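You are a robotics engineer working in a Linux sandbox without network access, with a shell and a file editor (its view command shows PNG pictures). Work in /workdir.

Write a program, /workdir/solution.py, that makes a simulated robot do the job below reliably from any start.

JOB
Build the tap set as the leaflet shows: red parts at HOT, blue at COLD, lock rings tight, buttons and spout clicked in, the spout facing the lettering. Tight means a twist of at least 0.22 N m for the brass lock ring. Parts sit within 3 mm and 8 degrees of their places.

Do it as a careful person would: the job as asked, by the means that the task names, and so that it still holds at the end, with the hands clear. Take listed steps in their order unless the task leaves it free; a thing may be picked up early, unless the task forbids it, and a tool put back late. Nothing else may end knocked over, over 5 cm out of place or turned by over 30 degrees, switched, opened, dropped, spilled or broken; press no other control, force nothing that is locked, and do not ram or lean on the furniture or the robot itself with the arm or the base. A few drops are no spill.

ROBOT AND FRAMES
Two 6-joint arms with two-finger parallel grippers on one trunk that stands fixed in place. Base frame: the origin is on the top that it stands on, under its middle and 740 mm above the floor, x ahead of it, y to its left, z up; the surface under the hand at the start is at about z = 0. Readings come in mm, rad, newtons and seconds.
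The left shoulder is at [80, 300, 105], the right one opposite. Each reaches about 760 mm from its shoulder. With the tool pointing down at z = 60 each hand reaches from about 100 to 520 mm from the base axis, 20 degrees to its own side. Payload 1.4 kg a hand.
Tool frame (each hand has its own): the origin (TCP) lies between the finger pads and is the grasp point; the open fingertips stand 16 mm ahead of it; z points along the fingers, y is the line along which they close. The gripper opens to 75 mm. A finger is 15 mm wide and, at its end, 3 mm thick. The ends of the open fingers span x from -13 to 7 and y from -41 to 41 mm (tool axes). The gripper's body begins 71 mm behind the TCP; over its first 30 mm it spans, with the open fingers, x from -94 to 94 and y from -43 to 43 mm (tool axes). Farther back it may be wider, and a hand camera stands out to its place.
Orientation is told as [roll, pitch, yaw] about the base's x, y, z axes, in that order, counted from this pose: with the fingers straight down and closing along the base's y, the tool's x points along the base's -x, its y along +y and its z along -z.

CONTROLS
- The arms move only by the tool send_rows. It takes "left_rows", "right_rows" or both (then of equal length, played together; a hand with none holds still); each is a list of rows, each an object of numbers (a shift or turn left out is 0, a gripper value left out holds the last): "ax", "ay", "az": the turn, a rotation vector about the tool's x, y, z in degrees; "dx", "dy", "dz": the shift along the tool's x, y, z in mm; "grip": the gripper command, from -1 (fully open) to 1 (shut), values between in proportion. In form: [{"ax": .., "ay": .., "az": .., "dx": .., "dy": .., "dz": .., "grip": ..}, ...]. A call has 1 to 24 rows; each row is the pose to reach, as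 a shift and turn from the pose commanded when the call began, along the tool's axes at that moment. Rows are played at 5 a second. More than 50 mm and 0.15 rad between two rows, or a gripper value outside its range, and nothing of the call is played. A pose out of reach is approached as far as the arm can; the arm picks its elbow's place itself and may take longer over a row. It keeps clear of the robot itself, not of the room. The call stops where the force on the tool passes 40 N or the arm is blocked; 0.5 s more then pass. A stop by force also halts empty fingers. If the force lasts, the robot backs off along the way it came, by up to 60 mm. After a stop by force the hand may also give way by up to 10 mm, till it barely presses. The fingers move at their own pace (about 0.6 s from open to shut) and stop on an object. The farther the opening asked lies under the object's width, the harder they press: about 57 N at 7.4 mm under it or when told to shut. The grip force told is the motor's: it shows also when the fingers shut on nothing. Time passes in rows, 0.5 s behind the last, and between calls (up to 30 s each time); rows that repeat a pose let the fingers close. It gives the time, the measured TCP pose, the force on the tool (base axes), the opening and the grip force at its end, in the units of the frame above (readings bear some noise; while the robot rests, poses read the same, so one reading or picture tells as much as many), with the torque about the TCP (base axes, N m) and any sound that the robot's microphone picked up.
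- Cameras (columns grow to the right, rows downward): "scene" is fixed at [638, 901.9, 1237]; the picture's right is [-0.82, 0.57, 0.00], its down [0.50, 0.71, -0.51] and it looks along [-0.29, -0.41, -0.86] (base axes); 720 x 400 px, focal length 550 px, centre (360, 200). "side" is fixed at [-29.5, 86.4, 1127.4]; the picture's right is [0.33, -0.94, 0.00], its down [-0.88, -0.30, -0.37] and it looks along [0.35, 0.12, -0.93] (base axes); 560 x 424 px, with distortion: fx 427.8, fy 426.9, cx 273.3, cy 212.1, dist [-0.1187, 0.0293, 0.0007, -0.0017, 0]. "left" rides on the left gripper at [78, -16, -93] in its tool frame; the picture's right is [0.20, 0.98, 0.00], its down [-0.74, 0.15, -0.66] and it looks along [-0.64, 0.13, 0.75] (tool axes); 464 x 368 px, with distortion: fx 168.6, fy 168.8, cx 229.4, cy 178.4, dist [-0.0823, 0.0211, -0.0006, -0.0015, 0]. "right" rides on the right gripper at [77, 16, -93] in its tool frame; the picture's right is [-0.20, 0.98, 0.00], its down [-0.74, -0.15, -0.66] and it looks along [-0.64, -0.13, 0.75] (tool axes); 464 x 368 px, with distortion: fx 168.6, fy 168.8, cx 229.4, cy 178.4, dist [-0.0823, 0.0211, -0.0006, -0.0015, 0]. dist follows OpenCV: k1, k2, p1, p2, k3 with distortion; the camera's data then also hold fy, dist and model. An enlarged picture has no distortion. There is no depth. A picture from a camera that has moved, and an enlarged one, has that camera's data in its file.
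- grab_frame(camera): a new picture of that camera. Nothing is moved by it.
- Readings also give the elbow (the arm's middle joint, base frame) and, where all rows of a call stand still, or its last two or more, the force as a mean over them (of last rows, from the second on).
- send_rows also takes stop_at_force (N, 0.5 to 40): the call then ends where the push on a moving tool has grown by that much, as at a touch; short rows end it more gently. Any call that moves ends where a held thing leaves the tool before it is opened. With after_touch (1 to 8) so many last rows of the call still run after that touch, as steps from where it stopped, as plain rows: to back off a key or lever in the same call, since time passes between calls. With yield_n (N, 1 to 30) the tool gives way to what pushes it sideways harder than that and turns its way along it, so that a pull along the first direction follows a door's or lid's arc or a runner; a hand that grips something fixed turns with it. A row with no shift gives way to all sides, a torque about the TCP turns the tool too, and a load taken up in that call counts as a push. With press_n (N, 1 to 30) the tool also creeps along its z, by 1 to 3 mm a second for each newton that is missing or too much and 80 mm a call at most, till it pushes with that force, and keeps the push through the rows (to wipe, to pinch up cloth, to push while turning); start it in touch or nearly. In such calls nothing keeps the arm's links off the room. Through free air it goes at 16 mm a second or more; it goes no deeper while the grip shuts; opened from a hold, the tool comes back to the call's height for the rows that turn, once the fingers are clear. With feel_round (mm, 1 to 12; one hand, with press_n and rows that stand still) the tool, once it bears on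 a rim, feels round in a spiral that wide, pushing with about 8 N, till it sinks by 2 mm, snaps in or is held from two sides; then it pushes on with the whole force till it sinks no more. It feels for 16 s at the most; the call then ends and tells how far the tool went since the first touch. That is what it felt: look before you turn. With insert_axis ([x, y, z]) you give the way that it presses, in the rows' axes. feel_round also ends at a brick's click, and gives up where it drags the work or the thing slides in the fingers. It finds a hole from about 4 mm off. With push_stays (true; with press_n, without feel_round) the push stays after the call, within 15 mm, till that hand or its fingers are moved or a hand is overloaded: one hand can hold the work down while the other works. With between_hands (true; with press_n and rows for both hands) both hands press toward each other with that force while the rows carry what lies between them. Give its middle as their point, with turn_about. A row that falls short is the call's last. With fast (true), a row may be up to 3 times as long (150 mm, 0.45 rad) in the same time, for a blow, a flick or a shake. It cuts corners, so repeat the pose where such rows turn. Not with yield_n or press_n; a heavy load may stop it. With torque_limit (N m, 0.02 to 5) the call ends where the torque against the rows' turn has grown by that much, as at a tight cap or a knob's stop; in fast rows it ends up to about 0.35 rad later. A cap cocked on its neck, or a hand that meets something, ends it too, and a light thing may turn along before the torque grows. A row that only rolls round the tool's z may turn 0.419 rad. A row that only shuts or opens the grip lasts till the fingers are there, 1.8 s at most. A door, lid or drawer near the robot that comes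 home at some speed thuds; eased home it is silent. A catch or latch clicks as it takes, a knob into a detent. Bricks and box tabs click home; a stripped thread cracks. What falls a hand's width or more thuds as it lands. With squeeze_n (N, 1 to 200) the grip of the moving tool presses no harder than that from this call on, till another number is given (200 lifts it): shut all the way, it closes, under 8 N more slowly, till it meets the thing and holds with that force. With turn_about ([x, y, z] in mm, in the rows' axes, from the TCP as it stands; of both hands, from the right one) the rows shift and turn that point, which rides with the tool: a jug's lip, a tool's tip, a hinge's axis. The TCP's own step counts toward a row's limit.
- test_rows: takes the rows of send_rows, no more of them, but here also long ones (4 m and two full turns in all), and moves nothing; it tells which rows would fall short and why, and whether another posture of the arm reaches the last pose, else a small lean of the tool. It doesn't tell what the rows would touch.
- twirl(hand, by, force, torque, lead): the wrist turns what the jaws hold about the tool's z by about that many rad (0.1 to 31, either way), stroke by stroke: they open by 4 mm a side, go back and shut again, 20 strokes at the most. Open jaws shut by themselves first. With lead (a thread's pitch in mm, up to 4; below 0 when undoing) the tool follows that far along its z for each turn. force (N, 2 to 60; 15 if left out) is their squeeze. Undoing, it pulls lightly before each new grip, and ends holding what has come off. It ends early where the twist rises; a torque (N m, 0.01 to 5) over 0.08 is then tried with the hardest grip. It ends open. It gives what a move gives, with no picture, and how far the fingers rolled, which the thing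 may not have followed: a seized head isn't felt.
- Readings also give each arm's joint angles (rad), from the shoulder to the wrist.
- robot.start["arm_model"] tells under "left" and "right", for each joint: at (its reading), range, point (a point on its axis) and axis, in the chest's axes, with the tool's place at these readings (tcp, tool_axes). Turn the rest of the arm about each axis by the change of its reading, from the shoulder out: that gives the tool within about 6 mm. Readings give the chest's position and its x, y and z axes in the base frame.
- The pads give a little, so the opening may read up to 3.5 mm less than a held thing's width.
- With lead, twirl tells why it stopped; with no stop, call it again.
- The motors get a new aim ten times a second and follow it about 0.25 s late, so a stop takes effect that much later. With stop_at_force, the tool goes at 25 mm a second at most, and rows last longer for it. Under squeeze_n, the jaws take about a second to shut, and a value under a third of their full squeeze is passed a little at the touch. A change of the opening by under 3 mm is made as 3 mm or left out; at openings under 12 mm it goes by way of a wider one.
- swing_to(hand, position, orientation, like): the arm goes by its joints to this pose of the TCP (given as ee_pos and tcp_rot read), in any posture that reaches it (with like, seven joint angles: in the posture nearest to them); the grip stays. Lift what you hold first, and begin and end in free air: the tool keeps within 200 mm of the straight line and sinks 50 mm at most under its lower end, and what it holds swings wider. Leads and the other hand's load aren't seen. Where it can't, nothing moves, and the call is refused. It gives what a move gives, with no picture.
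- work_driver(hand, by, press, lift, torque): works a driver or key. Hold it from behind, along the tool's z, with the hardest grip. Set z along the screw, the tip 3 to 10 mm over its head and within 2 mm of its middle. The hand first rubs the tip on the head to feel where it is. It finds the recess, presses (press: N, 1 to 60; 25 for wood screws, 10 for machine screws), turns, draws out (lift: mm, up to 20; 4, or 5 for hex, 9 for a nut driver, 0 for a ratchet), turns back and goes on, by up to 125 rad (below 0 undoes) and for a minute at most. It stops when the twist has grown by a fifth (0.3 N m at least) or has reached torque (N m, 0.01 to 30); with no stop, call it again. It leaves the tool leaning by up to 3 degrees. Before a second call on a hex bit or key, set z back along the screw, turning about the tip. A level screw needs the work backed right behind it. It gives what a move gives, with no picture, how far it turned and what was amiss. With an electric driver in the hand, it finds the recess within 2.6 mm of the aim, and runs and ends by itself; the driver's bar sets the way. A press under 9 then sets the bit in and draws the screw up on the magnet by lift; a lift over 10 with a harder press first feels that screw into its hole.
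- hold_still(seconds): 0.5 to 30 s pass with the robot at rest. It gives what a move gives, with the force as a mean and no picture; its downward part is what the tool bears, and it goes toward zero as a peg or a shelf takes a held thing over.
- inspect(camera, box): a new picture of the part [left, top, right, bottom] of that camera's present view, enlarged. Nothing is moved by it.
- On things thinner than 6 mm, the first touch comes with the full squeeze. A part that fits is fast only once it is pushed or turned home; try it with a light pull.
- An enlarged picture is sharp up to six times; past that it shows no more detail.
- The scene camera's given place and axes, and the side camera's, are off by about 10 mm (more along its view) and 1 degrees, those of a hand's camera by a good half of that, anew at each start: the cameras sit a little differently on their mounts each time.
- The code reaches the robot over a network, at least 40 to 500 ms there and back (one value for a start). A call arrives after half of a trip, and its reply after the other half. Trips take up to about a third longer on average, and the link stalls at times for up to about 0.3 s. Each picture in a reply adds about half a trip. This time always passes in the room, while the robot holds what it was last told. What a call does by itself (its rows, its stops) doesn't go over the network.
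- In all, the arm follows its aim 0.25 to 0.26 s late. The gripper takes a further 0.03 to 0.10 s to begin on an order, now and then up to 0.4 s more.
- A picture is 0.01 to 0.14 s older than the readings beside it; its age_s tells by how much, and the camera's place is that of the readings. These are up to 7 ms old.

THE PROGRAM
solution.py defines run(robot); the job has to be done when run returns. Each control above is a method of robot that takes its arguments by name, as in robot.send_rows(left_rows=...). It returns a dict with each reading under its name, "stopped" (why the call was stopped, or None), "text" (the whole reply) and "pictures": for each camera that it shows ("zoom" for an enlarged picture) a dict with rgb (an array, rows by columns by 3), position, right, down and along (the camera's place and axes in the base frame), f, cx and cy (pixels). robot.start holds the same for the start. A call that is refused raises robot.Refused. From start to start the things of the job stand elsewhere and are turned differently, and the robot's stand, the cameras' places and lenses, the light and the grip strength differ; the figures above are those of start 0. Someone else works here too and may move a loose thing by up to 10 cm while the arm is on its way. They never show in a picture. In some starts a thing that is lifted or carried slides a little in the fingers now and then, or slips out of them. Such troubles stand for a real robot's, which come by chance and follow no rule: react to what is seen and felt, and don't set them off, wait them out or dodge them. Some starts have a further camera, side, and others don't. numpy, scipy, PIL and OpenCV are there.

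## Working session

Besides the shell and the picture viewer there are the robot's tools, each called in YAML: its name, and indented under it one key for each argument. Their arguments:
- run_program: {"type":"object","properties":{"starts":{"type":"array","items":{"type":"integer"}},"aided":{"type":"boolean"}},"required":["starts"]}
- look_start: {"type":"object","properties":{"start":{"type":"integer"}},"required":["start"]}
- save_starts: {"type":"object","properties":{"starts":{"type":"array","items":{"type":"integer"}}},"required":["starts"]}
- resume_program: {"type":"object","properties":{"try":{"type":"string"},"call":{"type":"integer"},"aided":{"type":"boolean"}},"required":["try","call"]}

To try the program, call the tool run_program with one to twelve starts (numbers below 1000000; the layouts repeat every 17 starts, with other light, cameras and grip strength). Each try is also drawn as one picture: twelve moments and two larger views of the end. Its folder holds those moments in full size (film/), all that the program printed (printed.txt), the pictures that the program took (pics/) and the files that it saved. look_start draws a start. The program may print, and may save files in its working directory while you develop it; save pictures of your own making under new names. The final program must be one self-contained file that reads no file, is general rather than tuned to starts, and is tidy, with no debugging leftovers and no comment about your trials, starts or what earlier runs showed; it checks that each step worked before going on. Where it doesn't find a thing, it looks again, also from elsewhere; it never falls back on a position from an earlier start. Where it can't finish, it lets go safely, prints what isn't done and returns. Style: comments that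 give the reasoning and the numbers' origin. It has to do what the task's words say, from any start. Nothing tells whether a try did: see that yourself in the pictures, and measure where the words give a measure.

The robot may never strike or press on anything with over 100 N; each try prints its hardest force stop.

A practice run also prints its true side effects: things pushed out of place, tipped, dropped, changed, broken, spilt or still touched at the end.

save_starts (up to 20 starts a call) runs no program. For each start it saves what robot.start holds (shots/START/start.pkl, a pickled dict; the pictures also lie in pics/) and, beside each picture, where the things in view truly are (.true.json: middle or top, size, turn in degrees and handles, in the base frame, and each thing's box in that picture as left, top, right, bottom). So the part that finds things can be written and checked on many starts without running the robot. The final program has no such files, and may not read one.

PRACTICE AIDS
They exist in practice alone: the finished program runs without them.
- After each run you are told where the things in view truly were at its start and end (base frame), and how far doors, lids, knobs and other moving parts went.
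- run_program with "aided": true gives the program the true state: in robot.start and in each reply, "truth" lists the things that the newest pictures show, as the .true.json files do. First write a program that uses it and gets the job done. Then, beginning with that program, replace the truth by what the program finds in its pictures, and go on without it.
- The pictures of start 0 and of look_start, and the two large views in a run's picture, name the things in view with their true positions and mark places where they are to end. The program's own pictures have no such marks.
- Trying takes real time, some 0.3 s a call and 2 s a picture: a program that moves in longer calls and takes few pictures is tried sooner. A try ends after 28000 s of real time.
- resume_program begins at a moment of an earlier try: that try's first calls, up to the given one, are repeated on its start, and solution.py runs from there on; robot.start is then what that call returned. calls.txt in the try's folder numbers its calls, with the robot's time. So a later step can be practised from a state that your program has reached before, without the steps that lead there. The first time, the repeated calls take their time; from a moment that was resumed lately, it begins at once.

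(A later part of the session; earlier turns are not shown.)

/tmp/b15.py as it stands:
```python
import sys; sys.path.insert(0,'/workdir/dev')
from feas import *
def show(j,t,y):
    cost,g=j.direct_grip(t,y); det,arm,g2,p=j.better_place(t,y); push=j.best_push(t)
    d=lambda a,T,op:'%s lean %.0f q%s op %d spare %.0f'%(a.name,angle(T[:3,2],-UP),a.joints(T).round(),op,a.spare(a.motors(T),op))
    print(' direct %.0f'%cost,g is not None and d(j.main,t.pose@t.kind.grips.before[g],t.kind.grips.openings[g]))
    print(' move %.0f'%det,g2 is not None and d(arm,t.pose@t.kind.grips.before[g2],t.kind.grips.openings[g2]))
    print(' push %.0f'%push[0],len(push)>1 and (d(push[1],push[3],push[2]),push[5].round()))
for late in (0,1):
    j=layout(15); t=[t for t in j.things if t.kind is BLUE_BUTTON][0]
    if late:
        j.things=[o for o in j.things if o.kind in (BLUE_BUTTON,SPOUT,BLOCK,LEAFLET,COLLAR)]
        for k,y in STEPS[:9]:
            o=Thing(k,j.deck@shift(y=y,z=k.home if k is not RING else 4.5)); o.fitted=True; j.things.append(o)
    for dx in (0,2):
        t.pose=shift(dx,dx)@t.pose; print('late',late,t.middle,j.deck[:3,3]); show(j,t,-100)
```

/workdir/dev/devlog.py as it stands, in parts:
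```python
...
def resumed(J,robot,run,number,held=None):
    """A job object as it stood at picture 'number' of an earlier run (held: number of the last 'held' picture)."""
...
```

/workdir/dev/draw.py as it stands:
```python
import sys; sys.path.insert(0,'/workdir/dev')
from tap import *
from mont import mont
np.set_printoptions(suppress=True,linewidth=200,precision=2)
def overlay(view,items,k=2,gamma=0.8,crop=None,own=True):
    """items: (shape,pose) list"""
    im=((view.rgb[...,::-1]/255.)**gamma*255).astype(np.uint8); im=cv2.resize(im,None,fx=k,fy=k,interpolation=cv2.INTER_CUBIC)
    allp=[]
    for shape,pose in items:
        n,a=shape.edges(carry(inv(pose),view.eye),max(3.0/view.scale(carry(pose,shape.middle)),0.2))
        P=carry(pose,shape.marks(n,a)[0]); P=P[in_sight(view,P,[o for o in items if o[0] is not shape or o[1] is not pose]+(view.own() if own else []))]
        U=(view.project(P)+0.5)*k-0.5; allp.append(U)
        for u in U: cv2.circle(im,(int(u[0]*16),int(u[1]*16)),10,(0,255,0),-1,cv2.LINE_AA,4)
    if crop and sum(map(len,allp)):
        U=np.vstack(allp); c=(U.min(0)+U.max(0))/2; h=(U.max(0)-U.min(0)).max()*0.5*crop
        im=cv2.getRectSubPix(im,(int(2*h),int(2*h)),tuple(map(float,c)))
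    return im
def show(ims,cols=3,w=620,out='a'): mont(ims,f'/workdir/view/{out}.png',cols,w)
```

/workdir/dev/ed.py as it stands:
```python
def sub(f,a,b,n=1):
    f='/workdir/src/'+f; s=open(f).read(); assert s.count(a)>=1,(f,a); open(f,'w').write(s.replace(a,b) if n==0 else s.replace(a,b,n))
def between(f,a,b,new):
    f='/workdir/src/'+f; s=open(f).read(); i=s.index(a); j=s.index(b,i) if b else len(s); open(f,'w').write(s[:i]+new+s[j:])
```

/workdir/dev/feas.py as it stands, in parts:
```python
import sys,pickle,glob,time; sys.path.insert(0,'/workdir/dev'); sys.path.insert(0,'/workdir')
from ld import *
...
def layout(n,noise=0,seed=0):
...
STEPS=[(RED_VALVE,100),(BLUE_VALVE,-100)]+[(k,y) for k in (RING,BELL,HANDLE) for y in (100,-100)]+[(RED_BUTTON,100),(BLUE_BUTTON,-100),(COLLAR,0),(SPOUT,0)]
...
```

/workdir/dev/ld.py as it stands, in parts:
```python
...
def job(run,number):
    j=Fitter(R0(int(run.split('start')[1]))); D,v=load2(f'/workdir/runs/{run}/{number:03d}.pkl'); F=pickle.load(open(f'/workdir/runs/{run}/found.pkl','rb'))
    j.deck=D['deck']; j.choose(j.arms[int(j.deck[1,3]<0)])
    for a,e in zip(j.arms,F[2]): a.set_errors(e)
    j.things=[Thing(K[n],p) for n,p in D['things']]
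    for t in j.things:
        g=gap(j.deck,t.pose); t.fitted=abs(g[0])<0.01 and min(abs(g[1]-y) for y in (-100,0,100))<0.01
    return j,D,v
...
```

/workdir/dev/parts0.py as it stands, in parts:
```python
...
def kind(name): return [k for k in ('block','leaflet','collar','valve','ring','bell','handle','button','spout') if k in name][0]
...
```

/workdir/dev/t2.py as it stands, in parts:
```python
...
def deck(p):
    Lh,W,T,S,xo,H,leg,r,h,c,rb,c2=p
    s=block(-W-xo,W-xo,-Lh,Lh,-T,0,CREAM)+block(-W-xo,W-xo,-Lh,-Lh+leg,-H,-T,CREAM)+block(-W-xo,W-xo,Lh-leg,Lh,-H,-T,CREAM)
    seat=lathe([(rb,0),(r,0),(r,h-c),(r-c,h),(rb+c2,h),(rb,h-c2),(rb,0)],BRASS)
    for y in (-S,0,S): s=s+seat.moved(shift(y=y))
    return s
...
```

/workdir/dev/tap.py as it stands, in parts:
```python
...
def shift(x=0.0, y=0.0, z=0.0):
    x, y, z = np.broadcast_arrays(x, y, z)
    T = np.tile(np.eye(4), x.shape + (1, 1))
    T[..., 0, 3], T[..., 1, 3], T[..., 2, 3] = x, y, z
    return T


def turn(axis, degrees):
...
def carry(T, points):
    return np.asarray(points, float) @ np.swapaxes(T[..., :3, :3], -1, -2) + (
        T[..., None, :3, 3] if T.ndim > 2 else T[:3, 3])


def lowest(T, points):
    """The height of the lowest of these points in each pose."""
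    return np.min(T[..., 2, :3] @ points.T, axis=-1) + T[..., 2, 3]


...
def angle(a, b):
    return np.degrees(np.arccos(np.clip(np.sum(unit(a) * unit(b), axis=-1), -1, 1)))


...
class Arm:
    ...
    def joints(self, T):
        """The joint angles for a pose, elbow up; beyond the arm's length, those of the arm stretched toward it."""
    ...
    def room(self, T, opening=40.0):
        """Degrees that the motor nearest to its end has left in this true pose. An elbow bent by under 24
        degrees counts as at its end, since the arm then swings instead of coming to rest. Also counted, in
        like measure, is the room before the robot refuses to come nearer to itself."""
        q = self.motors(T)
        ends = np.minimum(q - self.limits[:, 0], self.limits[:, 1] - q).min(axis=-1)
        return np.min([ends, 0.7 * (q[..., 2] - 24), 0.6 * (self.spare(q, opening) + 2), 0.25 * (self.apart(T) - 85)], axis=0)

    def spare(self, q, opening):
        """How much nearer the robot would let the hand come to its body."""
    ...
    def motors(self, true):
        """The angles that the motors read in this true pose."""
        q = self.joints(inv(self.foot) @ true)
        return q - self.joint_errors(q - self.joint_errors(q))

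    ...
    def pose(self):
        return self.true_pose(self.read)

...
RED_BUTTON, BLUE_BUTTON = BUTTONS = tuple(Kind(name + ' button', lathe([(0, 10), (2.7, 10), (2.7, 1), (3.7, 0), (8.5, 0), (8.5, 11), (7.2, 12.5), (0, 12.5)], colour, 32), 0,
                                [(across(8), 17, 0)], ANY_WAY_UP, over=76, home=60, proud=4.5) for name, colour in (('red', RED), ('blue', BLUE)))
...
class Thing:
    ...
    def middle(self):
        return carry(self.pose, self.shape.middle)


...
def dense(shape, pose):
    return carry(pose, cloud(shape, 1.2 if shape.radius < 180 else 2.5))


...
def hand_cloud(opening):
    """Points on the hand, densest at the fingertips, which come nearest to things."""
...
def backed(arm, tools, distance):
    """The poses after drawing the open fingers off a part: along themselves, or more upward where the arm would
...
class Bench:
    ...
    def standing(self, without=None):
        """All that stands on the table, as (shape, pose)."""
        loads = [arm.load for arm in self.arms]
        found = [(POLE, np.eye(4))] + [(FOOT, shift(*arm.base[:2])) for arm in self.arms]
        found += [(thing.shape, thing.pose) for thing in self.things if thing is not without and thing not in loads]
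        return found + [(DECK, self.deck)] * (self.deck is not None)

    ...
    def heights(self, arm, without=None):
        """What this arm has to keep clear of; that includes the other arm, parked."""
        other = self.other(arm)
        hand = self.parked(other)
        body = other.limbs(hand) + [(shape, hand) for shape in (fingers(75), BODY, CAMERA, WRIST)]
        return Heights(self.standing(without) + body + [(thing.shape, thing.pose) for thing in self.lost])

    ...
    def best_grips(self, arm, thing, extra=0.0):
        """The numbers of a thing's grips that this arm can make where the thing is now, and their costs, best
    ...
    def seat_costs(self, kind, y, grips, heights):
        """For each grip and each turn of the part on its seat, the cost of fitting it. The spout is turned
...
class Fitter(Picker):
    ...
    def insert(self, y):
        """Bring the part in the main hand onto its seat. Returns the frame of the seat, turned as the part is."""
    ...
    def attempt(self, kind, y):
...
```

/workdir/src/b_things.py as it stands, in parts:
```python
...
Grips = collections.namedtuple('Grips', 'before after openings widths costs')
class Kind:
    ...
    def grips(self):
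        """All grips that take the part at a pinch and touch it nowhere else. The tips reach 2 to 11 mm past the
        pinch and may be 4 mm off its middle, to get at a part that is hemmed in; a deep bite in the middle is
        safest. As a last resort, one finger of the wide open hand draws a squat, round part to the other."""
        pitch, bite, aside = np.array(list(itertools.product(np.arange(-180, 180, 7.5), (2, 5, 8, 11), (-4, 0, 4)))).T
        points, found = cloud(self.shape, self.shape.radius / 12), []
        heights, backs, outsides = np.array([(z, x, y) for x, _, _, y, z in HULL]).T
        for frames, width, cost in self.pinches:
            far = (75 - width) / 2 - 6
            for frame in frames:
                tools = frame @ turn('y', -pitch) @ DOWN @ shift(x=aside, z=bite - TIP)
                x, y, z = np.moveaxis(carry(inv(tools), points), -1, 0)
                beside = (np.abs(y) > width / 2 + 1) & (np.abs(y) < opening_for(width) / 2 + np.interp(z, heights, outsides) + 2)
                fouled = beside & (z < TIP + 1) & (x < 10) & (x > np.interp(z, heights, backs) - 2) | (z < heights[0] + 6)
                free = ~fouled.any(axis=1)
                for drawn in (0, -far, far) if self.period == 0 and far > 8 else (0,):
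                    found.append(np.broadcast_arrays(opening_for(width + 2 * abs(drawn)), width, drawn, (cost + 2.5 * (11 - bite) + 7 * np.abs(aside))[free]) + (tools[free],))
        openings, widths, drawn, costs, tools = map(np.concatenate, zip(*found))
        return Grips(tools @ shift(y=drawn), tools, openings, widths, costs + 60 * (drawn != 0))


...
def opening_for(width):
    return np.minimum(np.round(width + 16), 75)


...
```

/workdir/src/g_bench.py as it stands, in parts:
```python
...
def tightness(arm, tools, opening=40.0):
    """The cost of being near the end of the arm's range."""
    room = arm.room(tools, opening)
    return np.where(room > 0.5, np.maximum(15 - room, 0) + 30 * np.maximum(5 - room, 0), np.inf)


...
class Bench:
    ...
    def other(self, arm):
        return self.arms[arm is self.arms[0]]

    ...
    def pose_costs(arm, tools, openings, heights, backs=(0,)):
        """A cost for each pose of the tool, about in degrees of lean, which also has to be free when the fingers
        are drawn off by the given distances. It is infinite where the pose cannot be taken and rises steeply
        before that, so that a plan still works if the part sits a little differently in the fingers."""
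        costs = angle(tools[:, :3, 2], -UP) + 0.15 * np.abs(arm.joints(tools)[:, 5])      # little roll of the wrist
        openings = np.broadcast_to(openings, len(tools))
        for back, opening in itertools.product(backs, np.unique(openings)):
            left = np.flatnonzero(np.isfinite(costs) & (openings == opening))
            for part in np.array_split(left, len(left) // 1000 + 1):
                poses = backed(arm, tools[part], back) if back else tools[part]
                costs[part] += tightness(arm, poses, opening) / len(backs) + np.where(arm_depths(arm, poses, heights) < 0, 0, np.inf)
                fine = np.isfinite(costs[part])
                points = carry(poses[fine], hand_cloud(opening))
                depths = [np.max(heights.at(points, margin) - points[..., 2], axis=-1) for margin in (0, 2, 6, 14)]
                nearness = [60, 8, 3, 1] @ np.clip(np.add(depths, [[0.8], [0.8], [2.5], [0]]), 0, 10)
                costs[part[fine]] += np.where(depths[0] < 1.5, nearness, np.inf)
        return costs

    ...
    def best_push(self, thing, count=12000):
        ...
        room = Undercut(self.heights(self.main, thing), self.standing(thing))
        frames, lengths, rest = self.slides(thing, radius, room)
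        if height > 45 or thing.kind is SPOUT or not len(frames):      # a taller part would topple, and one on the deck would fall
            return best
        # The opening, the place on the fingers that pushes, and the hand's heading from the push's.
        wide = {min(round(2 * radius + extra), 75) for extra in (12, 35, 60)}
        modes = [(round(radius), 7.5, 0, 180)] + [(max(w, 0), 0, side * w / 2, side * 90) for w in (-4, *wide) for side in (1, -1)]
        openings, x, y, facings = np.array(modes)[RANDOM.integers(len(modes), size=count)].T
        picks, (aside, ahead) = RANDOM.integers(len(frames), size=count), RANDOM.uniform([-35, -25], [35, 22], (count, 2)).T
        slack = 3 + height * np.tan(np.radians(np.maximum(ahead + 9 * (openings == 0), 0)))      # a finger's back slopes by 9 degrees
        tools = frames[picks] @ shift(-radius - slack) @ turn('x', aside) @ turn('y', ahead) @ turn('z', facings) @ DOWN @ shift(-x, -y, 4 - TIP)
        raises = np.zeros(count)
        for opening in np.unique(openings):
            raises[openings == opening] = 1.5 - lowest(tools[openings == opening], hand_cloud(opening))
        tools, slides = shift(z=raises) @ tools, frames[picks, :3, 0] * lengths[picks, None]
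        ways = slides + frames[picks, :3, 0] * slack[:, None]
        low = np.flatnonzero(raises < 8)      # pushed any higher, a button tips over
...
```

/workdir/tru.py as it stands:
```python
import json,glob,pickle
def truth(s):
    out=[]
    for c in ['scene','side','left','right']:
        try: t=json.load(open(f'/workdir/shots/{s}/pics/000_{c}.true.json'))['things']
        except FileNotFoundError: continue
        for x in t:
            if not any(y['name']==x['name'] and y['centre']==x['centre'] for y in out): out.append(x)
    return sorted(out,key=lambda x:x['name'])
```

```bash
cd /workdir/dev; cat > /tmp/opt15.py <<'E'
import sys; sys.path.insert(0,'/workdir/dev')
from feas import *
from scipy.spatial import cKDTree
j=layout(15); t=[t for t in j.things if t.kind is BLUE_BUTTON][0]; j.deck=shift(239,-200,56.3)
j.things=[o for o in j.things if o.kind in (SPOUT,BLOCK,LEAFLET,COLLAR)]
if int(sys.argv[1]):
  for k,y in STEPS[:9]: j.things.append(Thing(k,j.deck@shift(y=y,z=k.home if k is not RING else 4.5)))
pts=np.vstack([dense(*s) for s in j.standing()]); pts=pts[norm(pts-t.middle,axis=1)<300]
from scipy.ndimage import distance_transform_edt, map_coordinates
c0=t.middle-[200,250,16.25]; G=np.ones((200,250,150),bool); ii=np.round((pts-c0)/2).astype(int); ii=ii[np.all((ii>=0)&(ii<G.shape),1)]; G[tuple(ii.T)]=False; D=distance_transform_edt(G)*2
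def dist(p): return map_coordinates(D,np.moveaxis((p-c0)/2,-1,0),order=1,mode='nearest')
def margins(a,T,op):
    q=a.motors(T); ends=np.minimum(q-a.limits[:,0],a.limits[:,1]-q).min(-1)
    p=carry(T,hand_cloud(op)); return np.stack([dist(p).min(-1),a.spare(q,op),ends*2+2,2*(q[...,2]-24)],-1),p[...,2].min(-1)
R=np.random.default_rng(0)
def cem(f,lo,hi):
    res=[]
    x=R.uniform(lo,hi,(6000,len(lo))); s=f(x)
    for it in range(14):
        e=x[np.argsort(-s)[:150]]; n=np.clip(e[R.integers(150,size=1500)]+R.normal(size=(1500,len(lo)))*(np.subtract(hi,lo))*0.06*0.8**it,lo,hi)
        x=np.r_[e,n]; s=f(x)
    return x[s.argmax()],s.max()
for a in j.arms:
  for op,side,tilt in ((33,0,0),(27,0,0),(33,0,20),(27,0,20),(50,1,0),(75,1,0),(50,1,15),(75,1,15)):
    def tools(x):
        T=shift(*t.middle[:2])@turn('z',x[:,0])@turn('x',x[:,2])@turn('y',x[:,1])@DOWN@shift(x[:,3],np.sign(x[:,4])*side*(op/2-8.5-5),5-TIP)
        return shift(z=1.5-lowest(T,hand_cloud(op)))@T
    def f(x):
        T=tools(x); tip=carry(T,[(0,op/2,TIP),(0,-op/2,TIP)])
        return np.minimum(margins(a,T,op)[0],margins(a,T@shift(z=-25),op)[0]+2).min(-1)
    x,s=cem(f,[-180,-60,-tilt,-3,-1],[180,60,tilt,3,1]); T=tools(x[None])[0]
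    print(a.name,'pinch',op,side,tilt,'margin %.1f'%s,x.round(),margins(a,T,op)[0].round(1),'lean %.0f'%angle(T[:3,2],-UP),a.joints(T).round(),flush=True)
  for op in (0,30,50,75):
    def tools(x):
        T=shift(*t.middle[:2])@turn('z',x[:,0])@shift(-15)@turn('z',x[:,1])@turn('x',x[:,3])@turn('y',x[:,2])@DOWN@shift(0,np.sign(x[:,4])*op/2,2-TIP)
        T=shift(z=1.5-lowest(T,hand_cloud(op)))@T; return T
    def f(x):
        T=tools(x); tip=carry(T,[(0,op/2,TIP),(0,-op/2,TIP)]); z=tip[np.arange(len(x)),(x[:,4]>0).astype(int),2]
        way=shift(*(30*turn('z',x[:,0])[:,:3,0]).T)
        return np.min([margins(a,T,op)[0],margins(a,T@shift(z=-25),op)[0]+2,margins(a,way@T,op)[0]],axis=(0,-1))-3*np.maximum(z-7,0)
    x,s=cem(f,[60,-180,-60,-45,-1],[120,180,60,45,1]); T=tools(x[None])[0]
    print(a.name,'push',op,'margin %.1f'%s,x.round(),margins(a,T,op)[0].round(1),'lean %.0f'%angle(T[:3,2],-UP),a.joints(T).round(),flush=True)
E
export OMP_NUM_THREADS=1; (python3 /tmp/opt15.py 0 > /tmp/o0 &  python3 /tmp/opt15.py 1 > /tmp/o1; wait); cat /tmp/o0; echo; cat /tmp/o1
```

```text
left pinch 33 0 0 margin 4.6 [-61. -53.   0.   3.   0.] [  4.6   4.6 141.4 122.7] lean 53 [-84.  31.  85.  13. -18. -14.]
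left pinch 27 0 0 margin 7.2 [-61. -53.   0.   3.   0.] [  7.2   7.2 141.8 121.9] lean 53 [-84.  31.  85.  14. -18. -14.]
left pinch 33 0 20 margin 8.2 [-35. -51. -17.   3.   1.] [  8.2   8.3 118.9 116. ] lean 53 [-86.  32.  82.  20. -30. -47.]
left pinch 27 0 20 margin 9.5 [-35. -51. -17.   3.   1.] [  9.5   9.6 120.9 116.9] lean 53 [-86.  32.  82.  20. -29. -46.]
left pinch 50 1 0 margin 5.1 [-80. -60.   0.   3.  -0.] [  5.1   5.1 134.1 142.5] lean 60 [-81.  26.  95.  -1.  -1.  -0.]
left pinch 75 1 0 margin 2.2 [-29. -21.   0.   2.   0.] [ 2.2 13.7 45.9  9.1] lean 21 [-80.  58.  29.  80. -16. -49.]
left pinch 50 1 15 margin 6.7 [-40. -60. -15.   2.  -0.] [  6.8   6.7 108.9 124.5] lean 61 [-88.  30.  86.   9. -35. -39.]
left pinch 75 1 15 margin 8.4 [-177.  -11.   15.   -0.   -0.] [ 8.4  8.4 44.  52.8] lean 19 [-80.  46.  50.  71.  13.  97.]
left push 0 margin 12.4 [  90. -167.  -30.    4.    1.] [12.4 14.4 95.3 41.1] lean 30 [-82.  51.  45.  55.  -6.  -2.]
left push 30 margin 3.7 [  98. -176.  -25.   -3.   -0.] [ 3.7  3.7 69.5  9.6] lean 25 [-80.  58.  29.  68.   2.  -3.]
left push 50 margin 2.6 [ 102. -142.  -40.    0.    1.] [  2.6   2.6 113.3  70.6] lean 40 [-83.  44.  59.  46. -27. -37.]
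left push 75 margin 2.1 [ 96. -92.  21. -40.  -0.] [ 2.1 50.2 92.9 47.8] lean 44 [-67.  54.  48.  46.  32. -73.]
right pinch 33 0 0 margin 5.9 [114.  48.   0.  -3.   1.] [  5.9   5.9  40.1 197. ] lean 48 [ 81.  17. 123.  83.  24. -24.]
right pinch 27 0 0 margin 8.5 [115.  47.   0.  -3.  -0.] [  8.5   8.5  40.7 197.5] lean 47 [ 81.  17. 123.  82.  24. -24.]
right pinch 33 0 20 margin 8.9 [-28. -48. -20.   3.   1.] [  8.9   9.   18.4 210.9] lean 51 [ 78.  -8. 129.  92.  40. 110.]
right pinch 27 0 20 margin 9.3 [-26. -49. -20.  -1.   1.] [  9.3   9.5  20.3 211.9] lean 52 [ 79.  -9. 130.  92.  42. 109.]
right pinch 50 1 0 margin 3.4 [101.  60.   0.  -0.   1.] [  3.4   3.4  15.2 180.2] lean 60 [ 77.  28. 114.  95.  21. -13.]
right pinch 75 1 0 margin 2.8 [-0. 33.  0.  3. -0.] [  3.5  18.9  43.2 187.5] lean 33 [  9.  13. 118.  81.  -5.   8.]
right pinch 50 1 15 margin 5.6 [103.  59.   4.  -3.   0.] [  5.6   6.6  14.6 180.2] lean 59 [ 77.  27. 114.  95.  20. -17.]
right pinch 75 1 15 margin 7.2 [ 10. -22. -15.   1.   1.] [  7.2   7.3  55.2 221.2] lean 27 [ 64. -28. 135.  72.  27.  51.]
right push 0 margin 9.9 [90.  9. 10. -4.  0.] [  9.9  10.   50.5 226. ] lean 11 [ 58. -23. 137.  71.  10. -40.]
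right push 30 margin 2.4 [  90. -140.  -32.    3.    0.] [  2.4   5.5  21.6 228.8] lean 32 [ 55. -31. 138.  79.  32. 108.]
right push 50 margin 2.2 [  91. -126.  -21.   -0.    1.] [  2.2   8.3  48.1 228.3] lean 21 [ 41. -34. 138.  70.  20.  75.]
right push 75 margin 2.2 [ 89. -87.  21. -40.  -0.] [  2.2  41.3  23.6 181.5] lean 44 [ 31.  14. 115.  91.  21.  44.]

left pinch 33 0 0 margin 4.6 [-61. -53.   0.   3.   1.] [  4.6   4.6 141.4 122.7] lean 53 [-84.  31.  85.  13. -18. -14.]
left pinch 27 0 0 margin 7.2 [-61. -53.   0.   3.   0.] [  7.2   7.2 141.8 121.9] lean 53 [-84.  31.  85.  14. -18. -15.]
left pinch 33 0 20 margin 8.2 [-35. -51. -16.   3.   1.] [  8.2   8.2 118.9 115.6] lean 53 [-86.  32.  82.  20. -30. -47.]
left pinch 27 0 20 margin 9.5 [-35. -51. -16.   3.  -1.] [  9.5   9.5 120.6 116.4] lean 52 [-86.  32.  82.  20. -29. -46.]
left pinch 50 1 0 margin 5.1 [-80. -60.   0.   3.  -1.] [  5.1   5.1 134.1 142.5] lean 60 [-81.  26.  95.  -1.  -1.  -0.]
left pinch 75 1 0 margin 2.2 [-29. -21.   0.   2.   1.] [ 2.2 13.7 45.9  9. ] lean 21 [-80.  58.  29.  80. -16. -49.]
left pinch 50 1 15 margin 6.7 [-40. -60. -15.   2.  -0.] [  6.8   6.7 108.9 124.5] lean 61 [-88.  30.  86.   9. -35. -39.]
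left pinch 75 1 15 margin 8.6 [-176.  -12.   15.   -1.   -0.] [ 8.6  8.6 44.2 52.8] lean 19 [-80.  46.  50.  71.  13.  97.]
left push 0 margin 12.4 [  90. -167.  -30.    4.    1.] [12.4 14.4 94.7 40.5] lean 30 [-82.  51.  44.  55.  -6.  -2.]
left push 30 margin 3.5 [  99. -179.  -24.   -3.   -1.] [ 3.5  3.5 68.5  8.5] lean 25 [-80.  59.  28.  68.   2.  -2.]
left push 50 margin 2.6 [ 100. -142.  -40.    0.    1.] [  2.6   2.7 116.4  72.8] lean 40 [-83.  43.  60.  45. -25. -34.]
left push 75 margin 2.0 [  90. -113.  -19.  -22.   -0.] [ 2.   2.  84.9 24.6] lean 29 [-79.  55.  36.  60.  -5. -60.]
right pinch 33 0 0 margin 5.9 [114.  48.   0.  -3.   1.] [  5.9   6.   40.1 197. ] lean 48 [ 81.  17. 123.  83.  24. -24.]
right pinch 27 0 0 margin 8.5 [115.  47.   0.  -3.  -1.] [  8.5   8.5  41.  197.6] lean 47 [ 81.  17. 123.  82.  24. -24.]
right pinch 33 0 20 margin 8.8 [-28. -48. -20.   2.   1.] [  8.8   8.8  18.4 211. ] lean 51 [ 78.  -8. 129.  92.  41. 110.]
right pinch 27 0 20 margin 9.9 [-28. -47. -20.   2.  -0.] [  9.9   9.9  19.4 211.1] lean 51 [ 78.  -8. 130.  92.  40. 109.]
right pinch 50 1 0 margin 3.5 [101.  60.   0.  -1.   1.] [  3.6   3.5  15.6 180.2] lean 60 [ 77.  28. 114.  95.  21. -13.]
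right pinch 75 1 0 margin 2.7 [-0. 54.  0.  0.  1.] [  2.7  47.5  11.5 158.3] lean 54 [ 18.  32. 103.  97. -14.  11.]
right pinch 50 1 15 margin 5.4 [103.  58.   6.  -2.   1.] [  5.4   7.4  15.  180.4] lean 58 [ 76.  27. 114.  95.  19. -20.]
right pinch 75 1 15 margin 8.1 [  9. -22. -15.   3.   1.] [  8.1   8.1  55.1 221.3] lean 27 [ 64. -28. 135.  72.  27.  52.]
right push 0 margin 9.9 [90.  9. 10. -4.  1.] [  9.9   9.9  50.4 226.1] lean 11 [ 58. -23. 137.  71.  10. -40.]
right push 30 margin 2.4 [  90. -140.  -33.    3.    0.] [  2.4   5.8  20.3 228.6] lean 33 [ 56. -30. 138.  79.  32. 109.]
right push 50 margin 2.6 [ 100. -142.  -39.    0.    1.] [  2.6   3.1  19.9 226.3] lean 39 [ 64. -24. 137.  78.  38. 109.]
right push 75 margin 2.0 [ 90. -90. -13.   0.   0.] [  2.   14.5  48.5 228. ] lean 13 [ 39. -33. 138.  65.   8.  39.]
```

```bash
cd /workdir; python3 - <<'E'
import sys; sys.path.insert(0,'dev')
from ed import *
sub('g_bench.py',"costs[part] += tightness(arm, poses, opening) / len(backs) + np.where","costs[part] += tightness(arm, poses, opening) / (3 if back else 1) + np.where")
sub('g_bench.py',"RANDOM.uniform([-35, -25], [35, 22], (count, 2)).T","RANDOM.uniform([-35, -25], [35, 35], (count, 2)).T")
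sub('b_things.py','''        safest. As a last resort, one finger of the wide open hand draws a squat, round part to the other."""''','''        safest. As last resorts, the fingers open less, or one finger of the wide open hand draws a squat, round
        part to the other."""''')
between('b_things.py',"                for drawn in (0, -far, far)","        return Grips(",'''                for opening, drawn, risk in styles:
                    found.append(np.broadcast_arrays(opening, width, drawn, (cost + risk + 2.5 * (11 - bite) + 7 * np.abs(aside))[free]) + (tools[free],))
        openings, widths, drawn, costs, tools = map(np.concatenate, zip(*found))
''')
sub('b_things.py',"tools, openings, widths, costs + 60 * (drawn != 0))","tools, openings, widths, costs)")
sub('b_things.py',"            far = (75 - width) / 2 - 6\n","""            far = (75 - width) / 2 - 6
            styles = [(opening_for(width), 0, 0)]      # the opening, how far the part is drawn, and a cost
            styles += [(round(width + 9), 0, 25)] * (self.period == 0) + [(75, -far, 60), (75, far, 60)] * (self.period == 0 and far > 8)
""")
E
python3 dev/build.py; cd dev; time python3 /tmp/b15.py
```

```text
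late 0 [ 159.   -238.      6.25] [ 240.87 -200.45   56.3 ]
 direct 186 right lean 30 q[ 73.   2. 128.  75.  17. -33.] op 26 spare 12
 move 209 right lean 30 q[ 73.   2. 128.  75.  17. -33.] op 26 spare 12
 push 257 ('left lean 31 q[-81.  53.  41.  55.  -7.  -8.] op 8 spare 22', array([-10.,  28.,   0.]))
late 0 [ 161.   -236.      6.25] [ 240.87 -200.45   56.3 ]
 direct 250 right lean 30 q[ 79.  -1. 131.  73.  19. -37.] op 26 spare 3
 move 277 right lean 23 q[ 74. -10. 133.  73.  16. -44.] op 26 spare 2
 push 400 ('left lean 33 q[-82.  52.  44.  53. -10.  -7.] op 8 spare 19', array([-5., 14.,  0.]))
late 1 [ 159.   -238.      6.25] [ 240.87 -200.45   56.3 ]
 direct 190 right lean 30 q[ 73.   2. 128.  75.  17. -33.] op 26 spare 12
 move 210 right lean 30 q[ 73.   2. 128.  75.  17. -33.] op 26 spare 12
 push 300 ('left lean 27 q[-79.  58.  31.  64.   1.   0.] op 8 spare 22', array([-3., 15.,  0.]))
late 1 [ 161.   -236.      6.25] [ 240.87 -200.45   56.3 ]
 direct 230 right lean 38 q[ 75.  10. 125.  77.  20. -29.] op 26 spare 13
 move 251 right lean 38 q[ 75.  10. 125.  77.  20. -29.] op 26 spare 13
 push inf False
real	0m40.667s
user	0m45.149s
sys	0m0.341s
```

```bash
cd /workdir; awk '$2>=2078 && $2<=2095' runs/048_start15/calls.txt; grep -n "^208[0-9]" runs/048_start15/log.txt | cut -c1-120; cat > solution.py <<'E'
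import sys; sys.path.insert(0,'/workdir/dev')
from devlog import *
import tap
class J(Dev,Fitter): pass
@guarded
def run(robot):
    j=resumed(J,robot,'048_start15',188)
    for t in j.things:
        if t.kind is RED_BUTTON: t.fitted=True
    j.attempt(BLUE_BUTTON,-100.0)
E
```

```text
1157 2078.9 s send_rows
1158 2079.9 s send_rows
1159 2081.3 s send_rows
1160 2083.4 s send_rows
1161 2083.5 s inspect
1162 2083.9 s inspect
1163 2093.6 s send_rows
1164 2093.7 s test_rows
1165 2094.0 s test_rows
688:2083 #187 seat seat 0.64 [-1.02 -0.72 -0.58  0.24  0.06 -0.03]
689:2083 #188 on red button 0.76 [-0.06  0.08  0.9  -0.79  0.58  1.68]
690:2083 confirm [-0.06  0.08  0.9  -0.79  0.58  1.66]
691:2083 STEP blue button -100.00
692:2083 costs 227.07 251.47 inf
693:2083 grip right blue button [ 160.32 -235.37    6.27] lean 14.96 opening 75.00
```

resume_program:
  try: "048_start15"
  call: 1162
  aided: true

```text
start 15: the program ran to its end; ended at 2140 s after 38 calls; force stops 0; side effects: none; picture: runs/051_start15/film.png
truly, at the start (base frame, mm): red valve middle [218.0, 205.0, 38.0], turned 20.0 degrees; silver bell cover middle [217.0, -433.0, 19.0], turned 169.0 degrees; gold cross handle middle [87.0, -626.0, 11.0], turned -61.0 degrees; blue valve middle [9.0, -122.0, 38.0], turned 21.0 degrees; silver bell cover middle [244.0, -559.0, 19.0], turned 166.0 degrees; gold cross handle middle [322.0, -260.0, 11.0], turned -133.0 degrees; gold spout collar middle [378.0, 91.0, 7.0], turned 115.0 degrees; brass lock ring middle [-19.0, 207.0, 8.0], turned 46.0 degrees; red button middle [122.0, -127.0, 6.0], turned 16.0 degrees; brass lock ring middle [162.0, 180.0, 8.0], turned 62.0 degrees; blue button middle [159.0, -238.0, 6.0], turned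 140.0 degrees; silver spout middle [262.0, -9.0, 72.0], turned -2.0 degrees; tap set leaflet middle [518.0, -198.0, 133.0], turned -95.0 degrees; valve block middle [199.0, 33.0, 13.0], turned -92.0 degrees
truly, at the end (base frame, mm): silver bell cover middle [239.0, -100.0, 75.0], turned -87.0 degrees; gold cross handle middle [239.0, -300.0, 105.0], turned 0.0 degrees; blue valve middle [239.0, -300.0, 86.0], turned 0.0 degrees; silver bell cover middle [240.0, -300.0, 75.0], turned -138.0 degrees; gold cross handle middle [239.0, -101.0, 105.0], turned 180.0 degrees; gold spout collar middle [378.0, 91.0, 7.0], turned 115.0 degrees; brass lock ring middle [239.0, -300.0, 69.0], turned -125.0 degrees; red button middle [239.0, -100.0, 122.0], turned -1.0 degrees; brass lock ring middle [239.0, -100.0, 69.0], turned 12.0 degrees; blue button middle [239.0, -300.0, 122.0], turned 168.0 degrees; silver spout middle [262.0, -9.0, 72.0], turned -2.0 degrees; valve block middle [199.0, 33.0, 13.0], turned -92.0 degrees; tap set leaflet middle [518.0, -198.0, 133.0], turned -95.0 degrees
```

```bash
cd /workdir; cat runs/051_start15/log.txt | cut -c1-220; cat runs/051_start15/moves.txt | head -8 | cut -c1-200
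```

```text
2086 STEP blue button -100.00
2086 costs 281.12 274.47 inf
2086 grip right blue button [ 160.32 -235.37    6.27] lean 22.39 opening 26
2097 spare 4.83
2102 #1 seen blue button 0.78 [-0.91 -1.32  2.24  0.   -0.09 -0.41]
2110 in [ 0.71  0.68  0.34 -0.24  0.11  0.05]
2114 #2 held blue button 0.80 [-0.27 -0.38  0.62 -0.34  0.78  0.43] [ 0.67  0.38 18.58]
2120 #3 held blue button 0.80 [-0.01 -0.04  0.06 -0.22 -0.    0.12] [ 0.72  0.41 18.54]
2120 #4 seat seat 0.69 [ 0.25 -0.52  0.95  0.04  0.19  0.14]
2127 low [-0.62  0.31 60.66 -0.01 -0.5   0.1 ]
2128 press 6 [-0.5  0.9  7. ] [-0.74  1.54 59.46  0.4  -0.64  0.19]
2130 >> send_rows {'heard': 'snap'}
2130 press 10 [ 0.4 -0.4  5.8] [-0.53  2.53 57.12  0.94 -0.24 -0.06]
2134 #5 seat seat 0.69 [ 0.63 -0.87  1.57 -0.04  0.19  0.  ]
2134 #6 on blue button 0.69 [-0.64 -1.56  8.99  3.01 -3.69  0.28]
2134 confirm [-0.64 -1.56  8.99  3.02 -3.69  0.41]
2140 #7 seat seat 0.62 [0.43 0.7  0.93 0.04 0.05 0.1 ]
2140 #8 on blue button 0.73 [-0.22 -0.27  0.15  0.15  0.12 -0.96]
2140 confirm [-0.22 -0.27  0.15  0.15  0.12 -0.75]
2102 r follow route 13 at [ 158.7 -225.6   64.7] q [ 75. -13. 123.  84.  13. -35.] cmd-read [ 0.22 -0.04  0.68 -0.25 -0.18 -0.07] F [0.7 0.7 1.9]
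2104 r settle go_in 8 at [ 156.4 -228.    55.5] q [ 75. -12. 125.  82.  13. -34.] cmd-read [-0.09 -0.    0.25 -0.1  -0.   -0.11] F [0.7 2.1 0. ]
2106 r glide reach 6 at [ 155.7 -230.7   19.5] q [ 75.  -8. 131.  72.  13. -34.] cmd-read [-0.04  0.21  0.23 -0.47  0.09 -0.25] F [-2.7 -0.3  1.6]
2107 r glide reach 2 at [ 156.1 -230.7   19.7] q [ 75.  -8. 131.  72.  13. -34.] cmd-read [-0.01 -0.38 -0.27 -0.44  0.08 -0.41] F [-2.1  0.3  0. ]
2108 r glide reach 2 at [ 156.1 -230.2   19.8] q [ 75.  -8. 131.  72.  13. -34.] cmd-read [ 0.01 -0.24 -0.3  -0.46 -0.04 -0.19] F [ 0.1 -0.3 -0.9]
2109 r glide reach 2 at [ 156.1 -230.    19.8] q [ 75.  -8. 131.  72.  13. -34.] cmd-read [ 0.2   0.06 -0.26 -0.47  0.25  0.05] F [-1.4 -2.1 -0.1]
2110 r glide reach 2 at [ 156.1 -230.    19.8] q [ 75.  -8. 131.  72.  13. -34.] cmd-read [ 0.26 -0.12 -0.21 -0.51  0.31 -0.06] F [-0.5 -2.5 -0.5]
2114 r glide lift 6 at [ 156.3 -229.5   53.3] q [ 75. -13. 126.  82.  13. -35.] cmd-read [-0.01 -0.19 -0.66  0.6  -0.02  0.05] F [ 0.3 -0.5 -1.5]
```

```bash
cd /workdir/dev; cat > /tmp/rank.py <<'E'
import sys; sys.path.insert(0,'/workdir/dev')
from ld import *
from scipy.spatial import cKDTree
j,D,v=job('048_start15',188); t=[t for t in j.things if t.kind is BLUE_BUTTON][0]
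tree=cKDTree(np.vstack([dense(*s) for s in j.standing(t)]))
g=t.kind.grips
for a in j.arms:
    n,c=j.best_grips(a,t); print(a.name,len(n))
    if not len(n): continue
    T=t.pose@g.before[n]; d=np.array([tree.query(carry(x,hand_cloud(o)))[0].min() for x,o in zip(T,g.openings[n])]); sp=np.array([a.spare(a.motors(x),o) for x,o in zip(T,g.openings[n])])
    seat=0.7*j.seat_costs(t.kind,-100,g.after[n],j.heights(j.main,t)).min(1)
    for k in [*range(min(5,len(n))),*np.argsort(-np.minimum(d,sp))[:5]]:
        print(' cost %.0f seat %.0f own %.0f lean %.0f op %d dist %.1f spare %.1f low %.1f'%(c[k],seat[k],g.costs[n[k]],angle(T[k,:3,2],-UP),g.openings[n[k]],d[k],sp[k],lowest(T[k],hand_cloud(g.openings[n[k]]))),a.joints(T[k]).round(),[round(float(a.room(backed(a,T[k],b),26)),1) for b in (0,22,45)])
E
python3 /tmp/rank.py
```

```text
left 22
 cost 242 seat 37 own 48 lean 37 op 26 dist 3.0 spare 1.7 low 1.7 [-85.  46.  55.  52. -26. -40.] [2.2, 10.3, 15.6]
 cost 280 seat 39 own 76 lean 45 op 26 dist 1.3 spare 5.1 low 1.2 [-82.  35.  78.  23.  -9.  -9.] [4.3, 11.7, 20.6]
 cost 292 seat 37 own 48 lean 37 op 26 dist 2.1 spare 2.0 low 1.7 [-84.  43.  61.  44. -21. -30.] [2.4, 10.5, 20.5]
 cost 300 seat 33 own 76 lean 37 op 26 dist 1.7 spare 3.3 low 4.2 [-85.  46.  54.  52. -26. -40.] [3.2, 12.4, 14.5]
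 cost 300 seat 37 own 48 lean 37 op 26 dist 0.9 spare 3.4 low 1.7 [-83.  41.  65.  39. -14. -20.] [3.2, 11.2, 20.3]
 cost 292 seat 37 own 48 lean 37 op 26 dist 2.1 spare 2.0 low 1.7 [-84.  43.  61.  44. -21. -30.] [2.4, 10.5, 20.5]
 cost 312 seat 39 own 76 lean 45 op 26 dist 2.4 spare 1.9 low 1.2 [-84.  36.  76.  26. -17. -18.] [2.4, 10.0, 20.3]
 cost 242 seat 37 own 48 lean 37 op 26 dist 3.0 spare 1.7 low 1.7 [-85.  46.  55.  52. -26. -40.] [2.2, 10.3, 15.6]
 cost 300 seat 33 own 76 lean 37 op 26 dist 1.7 spare 3.3 low 4.2 [-85.  46.  54.  52. -26. -40.] [3.2, 12.4, 14.5]
 cost 448 seat 43 own 68 lean 45 op 26 dist 1.4 spare 1.9 low -0.9 [-83.  37.  75.  26. -17. -18.] [2.4, 9.5, 19.6]
right 21
 cost 236 seat 45 own 76 lean 15 op 26 dist 2.7 spare 2.7 low 3.2 [ 70. -18. 135.  72.  12. -51.] [2.8, 8.2, 12.4]
 cost 241 seat 40 own 76 lean 22 op 26 dist 0.5 spare 4.8 low 1.9 [ 71.  -6. 130.  73.  14. -39.] [4.1, 8.8, 14.7]
 cost 252 seat 48 own 76 lean 30 op 26 dist 2.2 spare 3.0 low 0.7 [ 74.   2. 128.  74.  18. -33.] [3.0, 6.9, 12.8]
 cost 267 seat 44 own 48 lean 15 op 26 dist 0.8 spare 1.7 low 4.3 [ 69. -18. 135.  72.  12. -52.] [2.2, 9.2, 13.4]
 cost 268 seat 40 own 76 lean 22 op 26 dist 5.2 spare 0.8 low 1.9 [ 76. -10. 133.  72.  16. -44.] [1.7, 6.7, 13.3]
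 cost 236 seat 45 own 76 lean 15 op 26 dist 2.7 spare 2.7 low 3.2 [ 70. -18. 135.  72.  12. -51.] [2.8, 8.2, 12.4]
 cost 252 seat 48 own 76 lean 30 op 26 dist 2.2 spare 3.0 low 0.7 [ 74.   2. 128.  74.  18. -33.] [3.0, 6.9, 12.8]
 cost 302 seat 55 own 76 lean 37 op 26 dist 2.5 spare 2.0 low 4.5 [ 76.   9. 126.  77.  21. -30.] [2.4, 6.3, 9.9]
 cost 343 seat 70 own 76 lean 37 op 26 dist 2.4 spare 1.9 low -0.3 [ 77.  11. 125.  76.  20. -29.] [2.3, 5.8, 10.8]
 cost 286 seat 61 own 48 lean 37 op 26 dist 2.9 spare 1.8 low 2.1 [ 76.  10. 125.  77.  20. -29.] [2.3, 5.7, 9.7]
```

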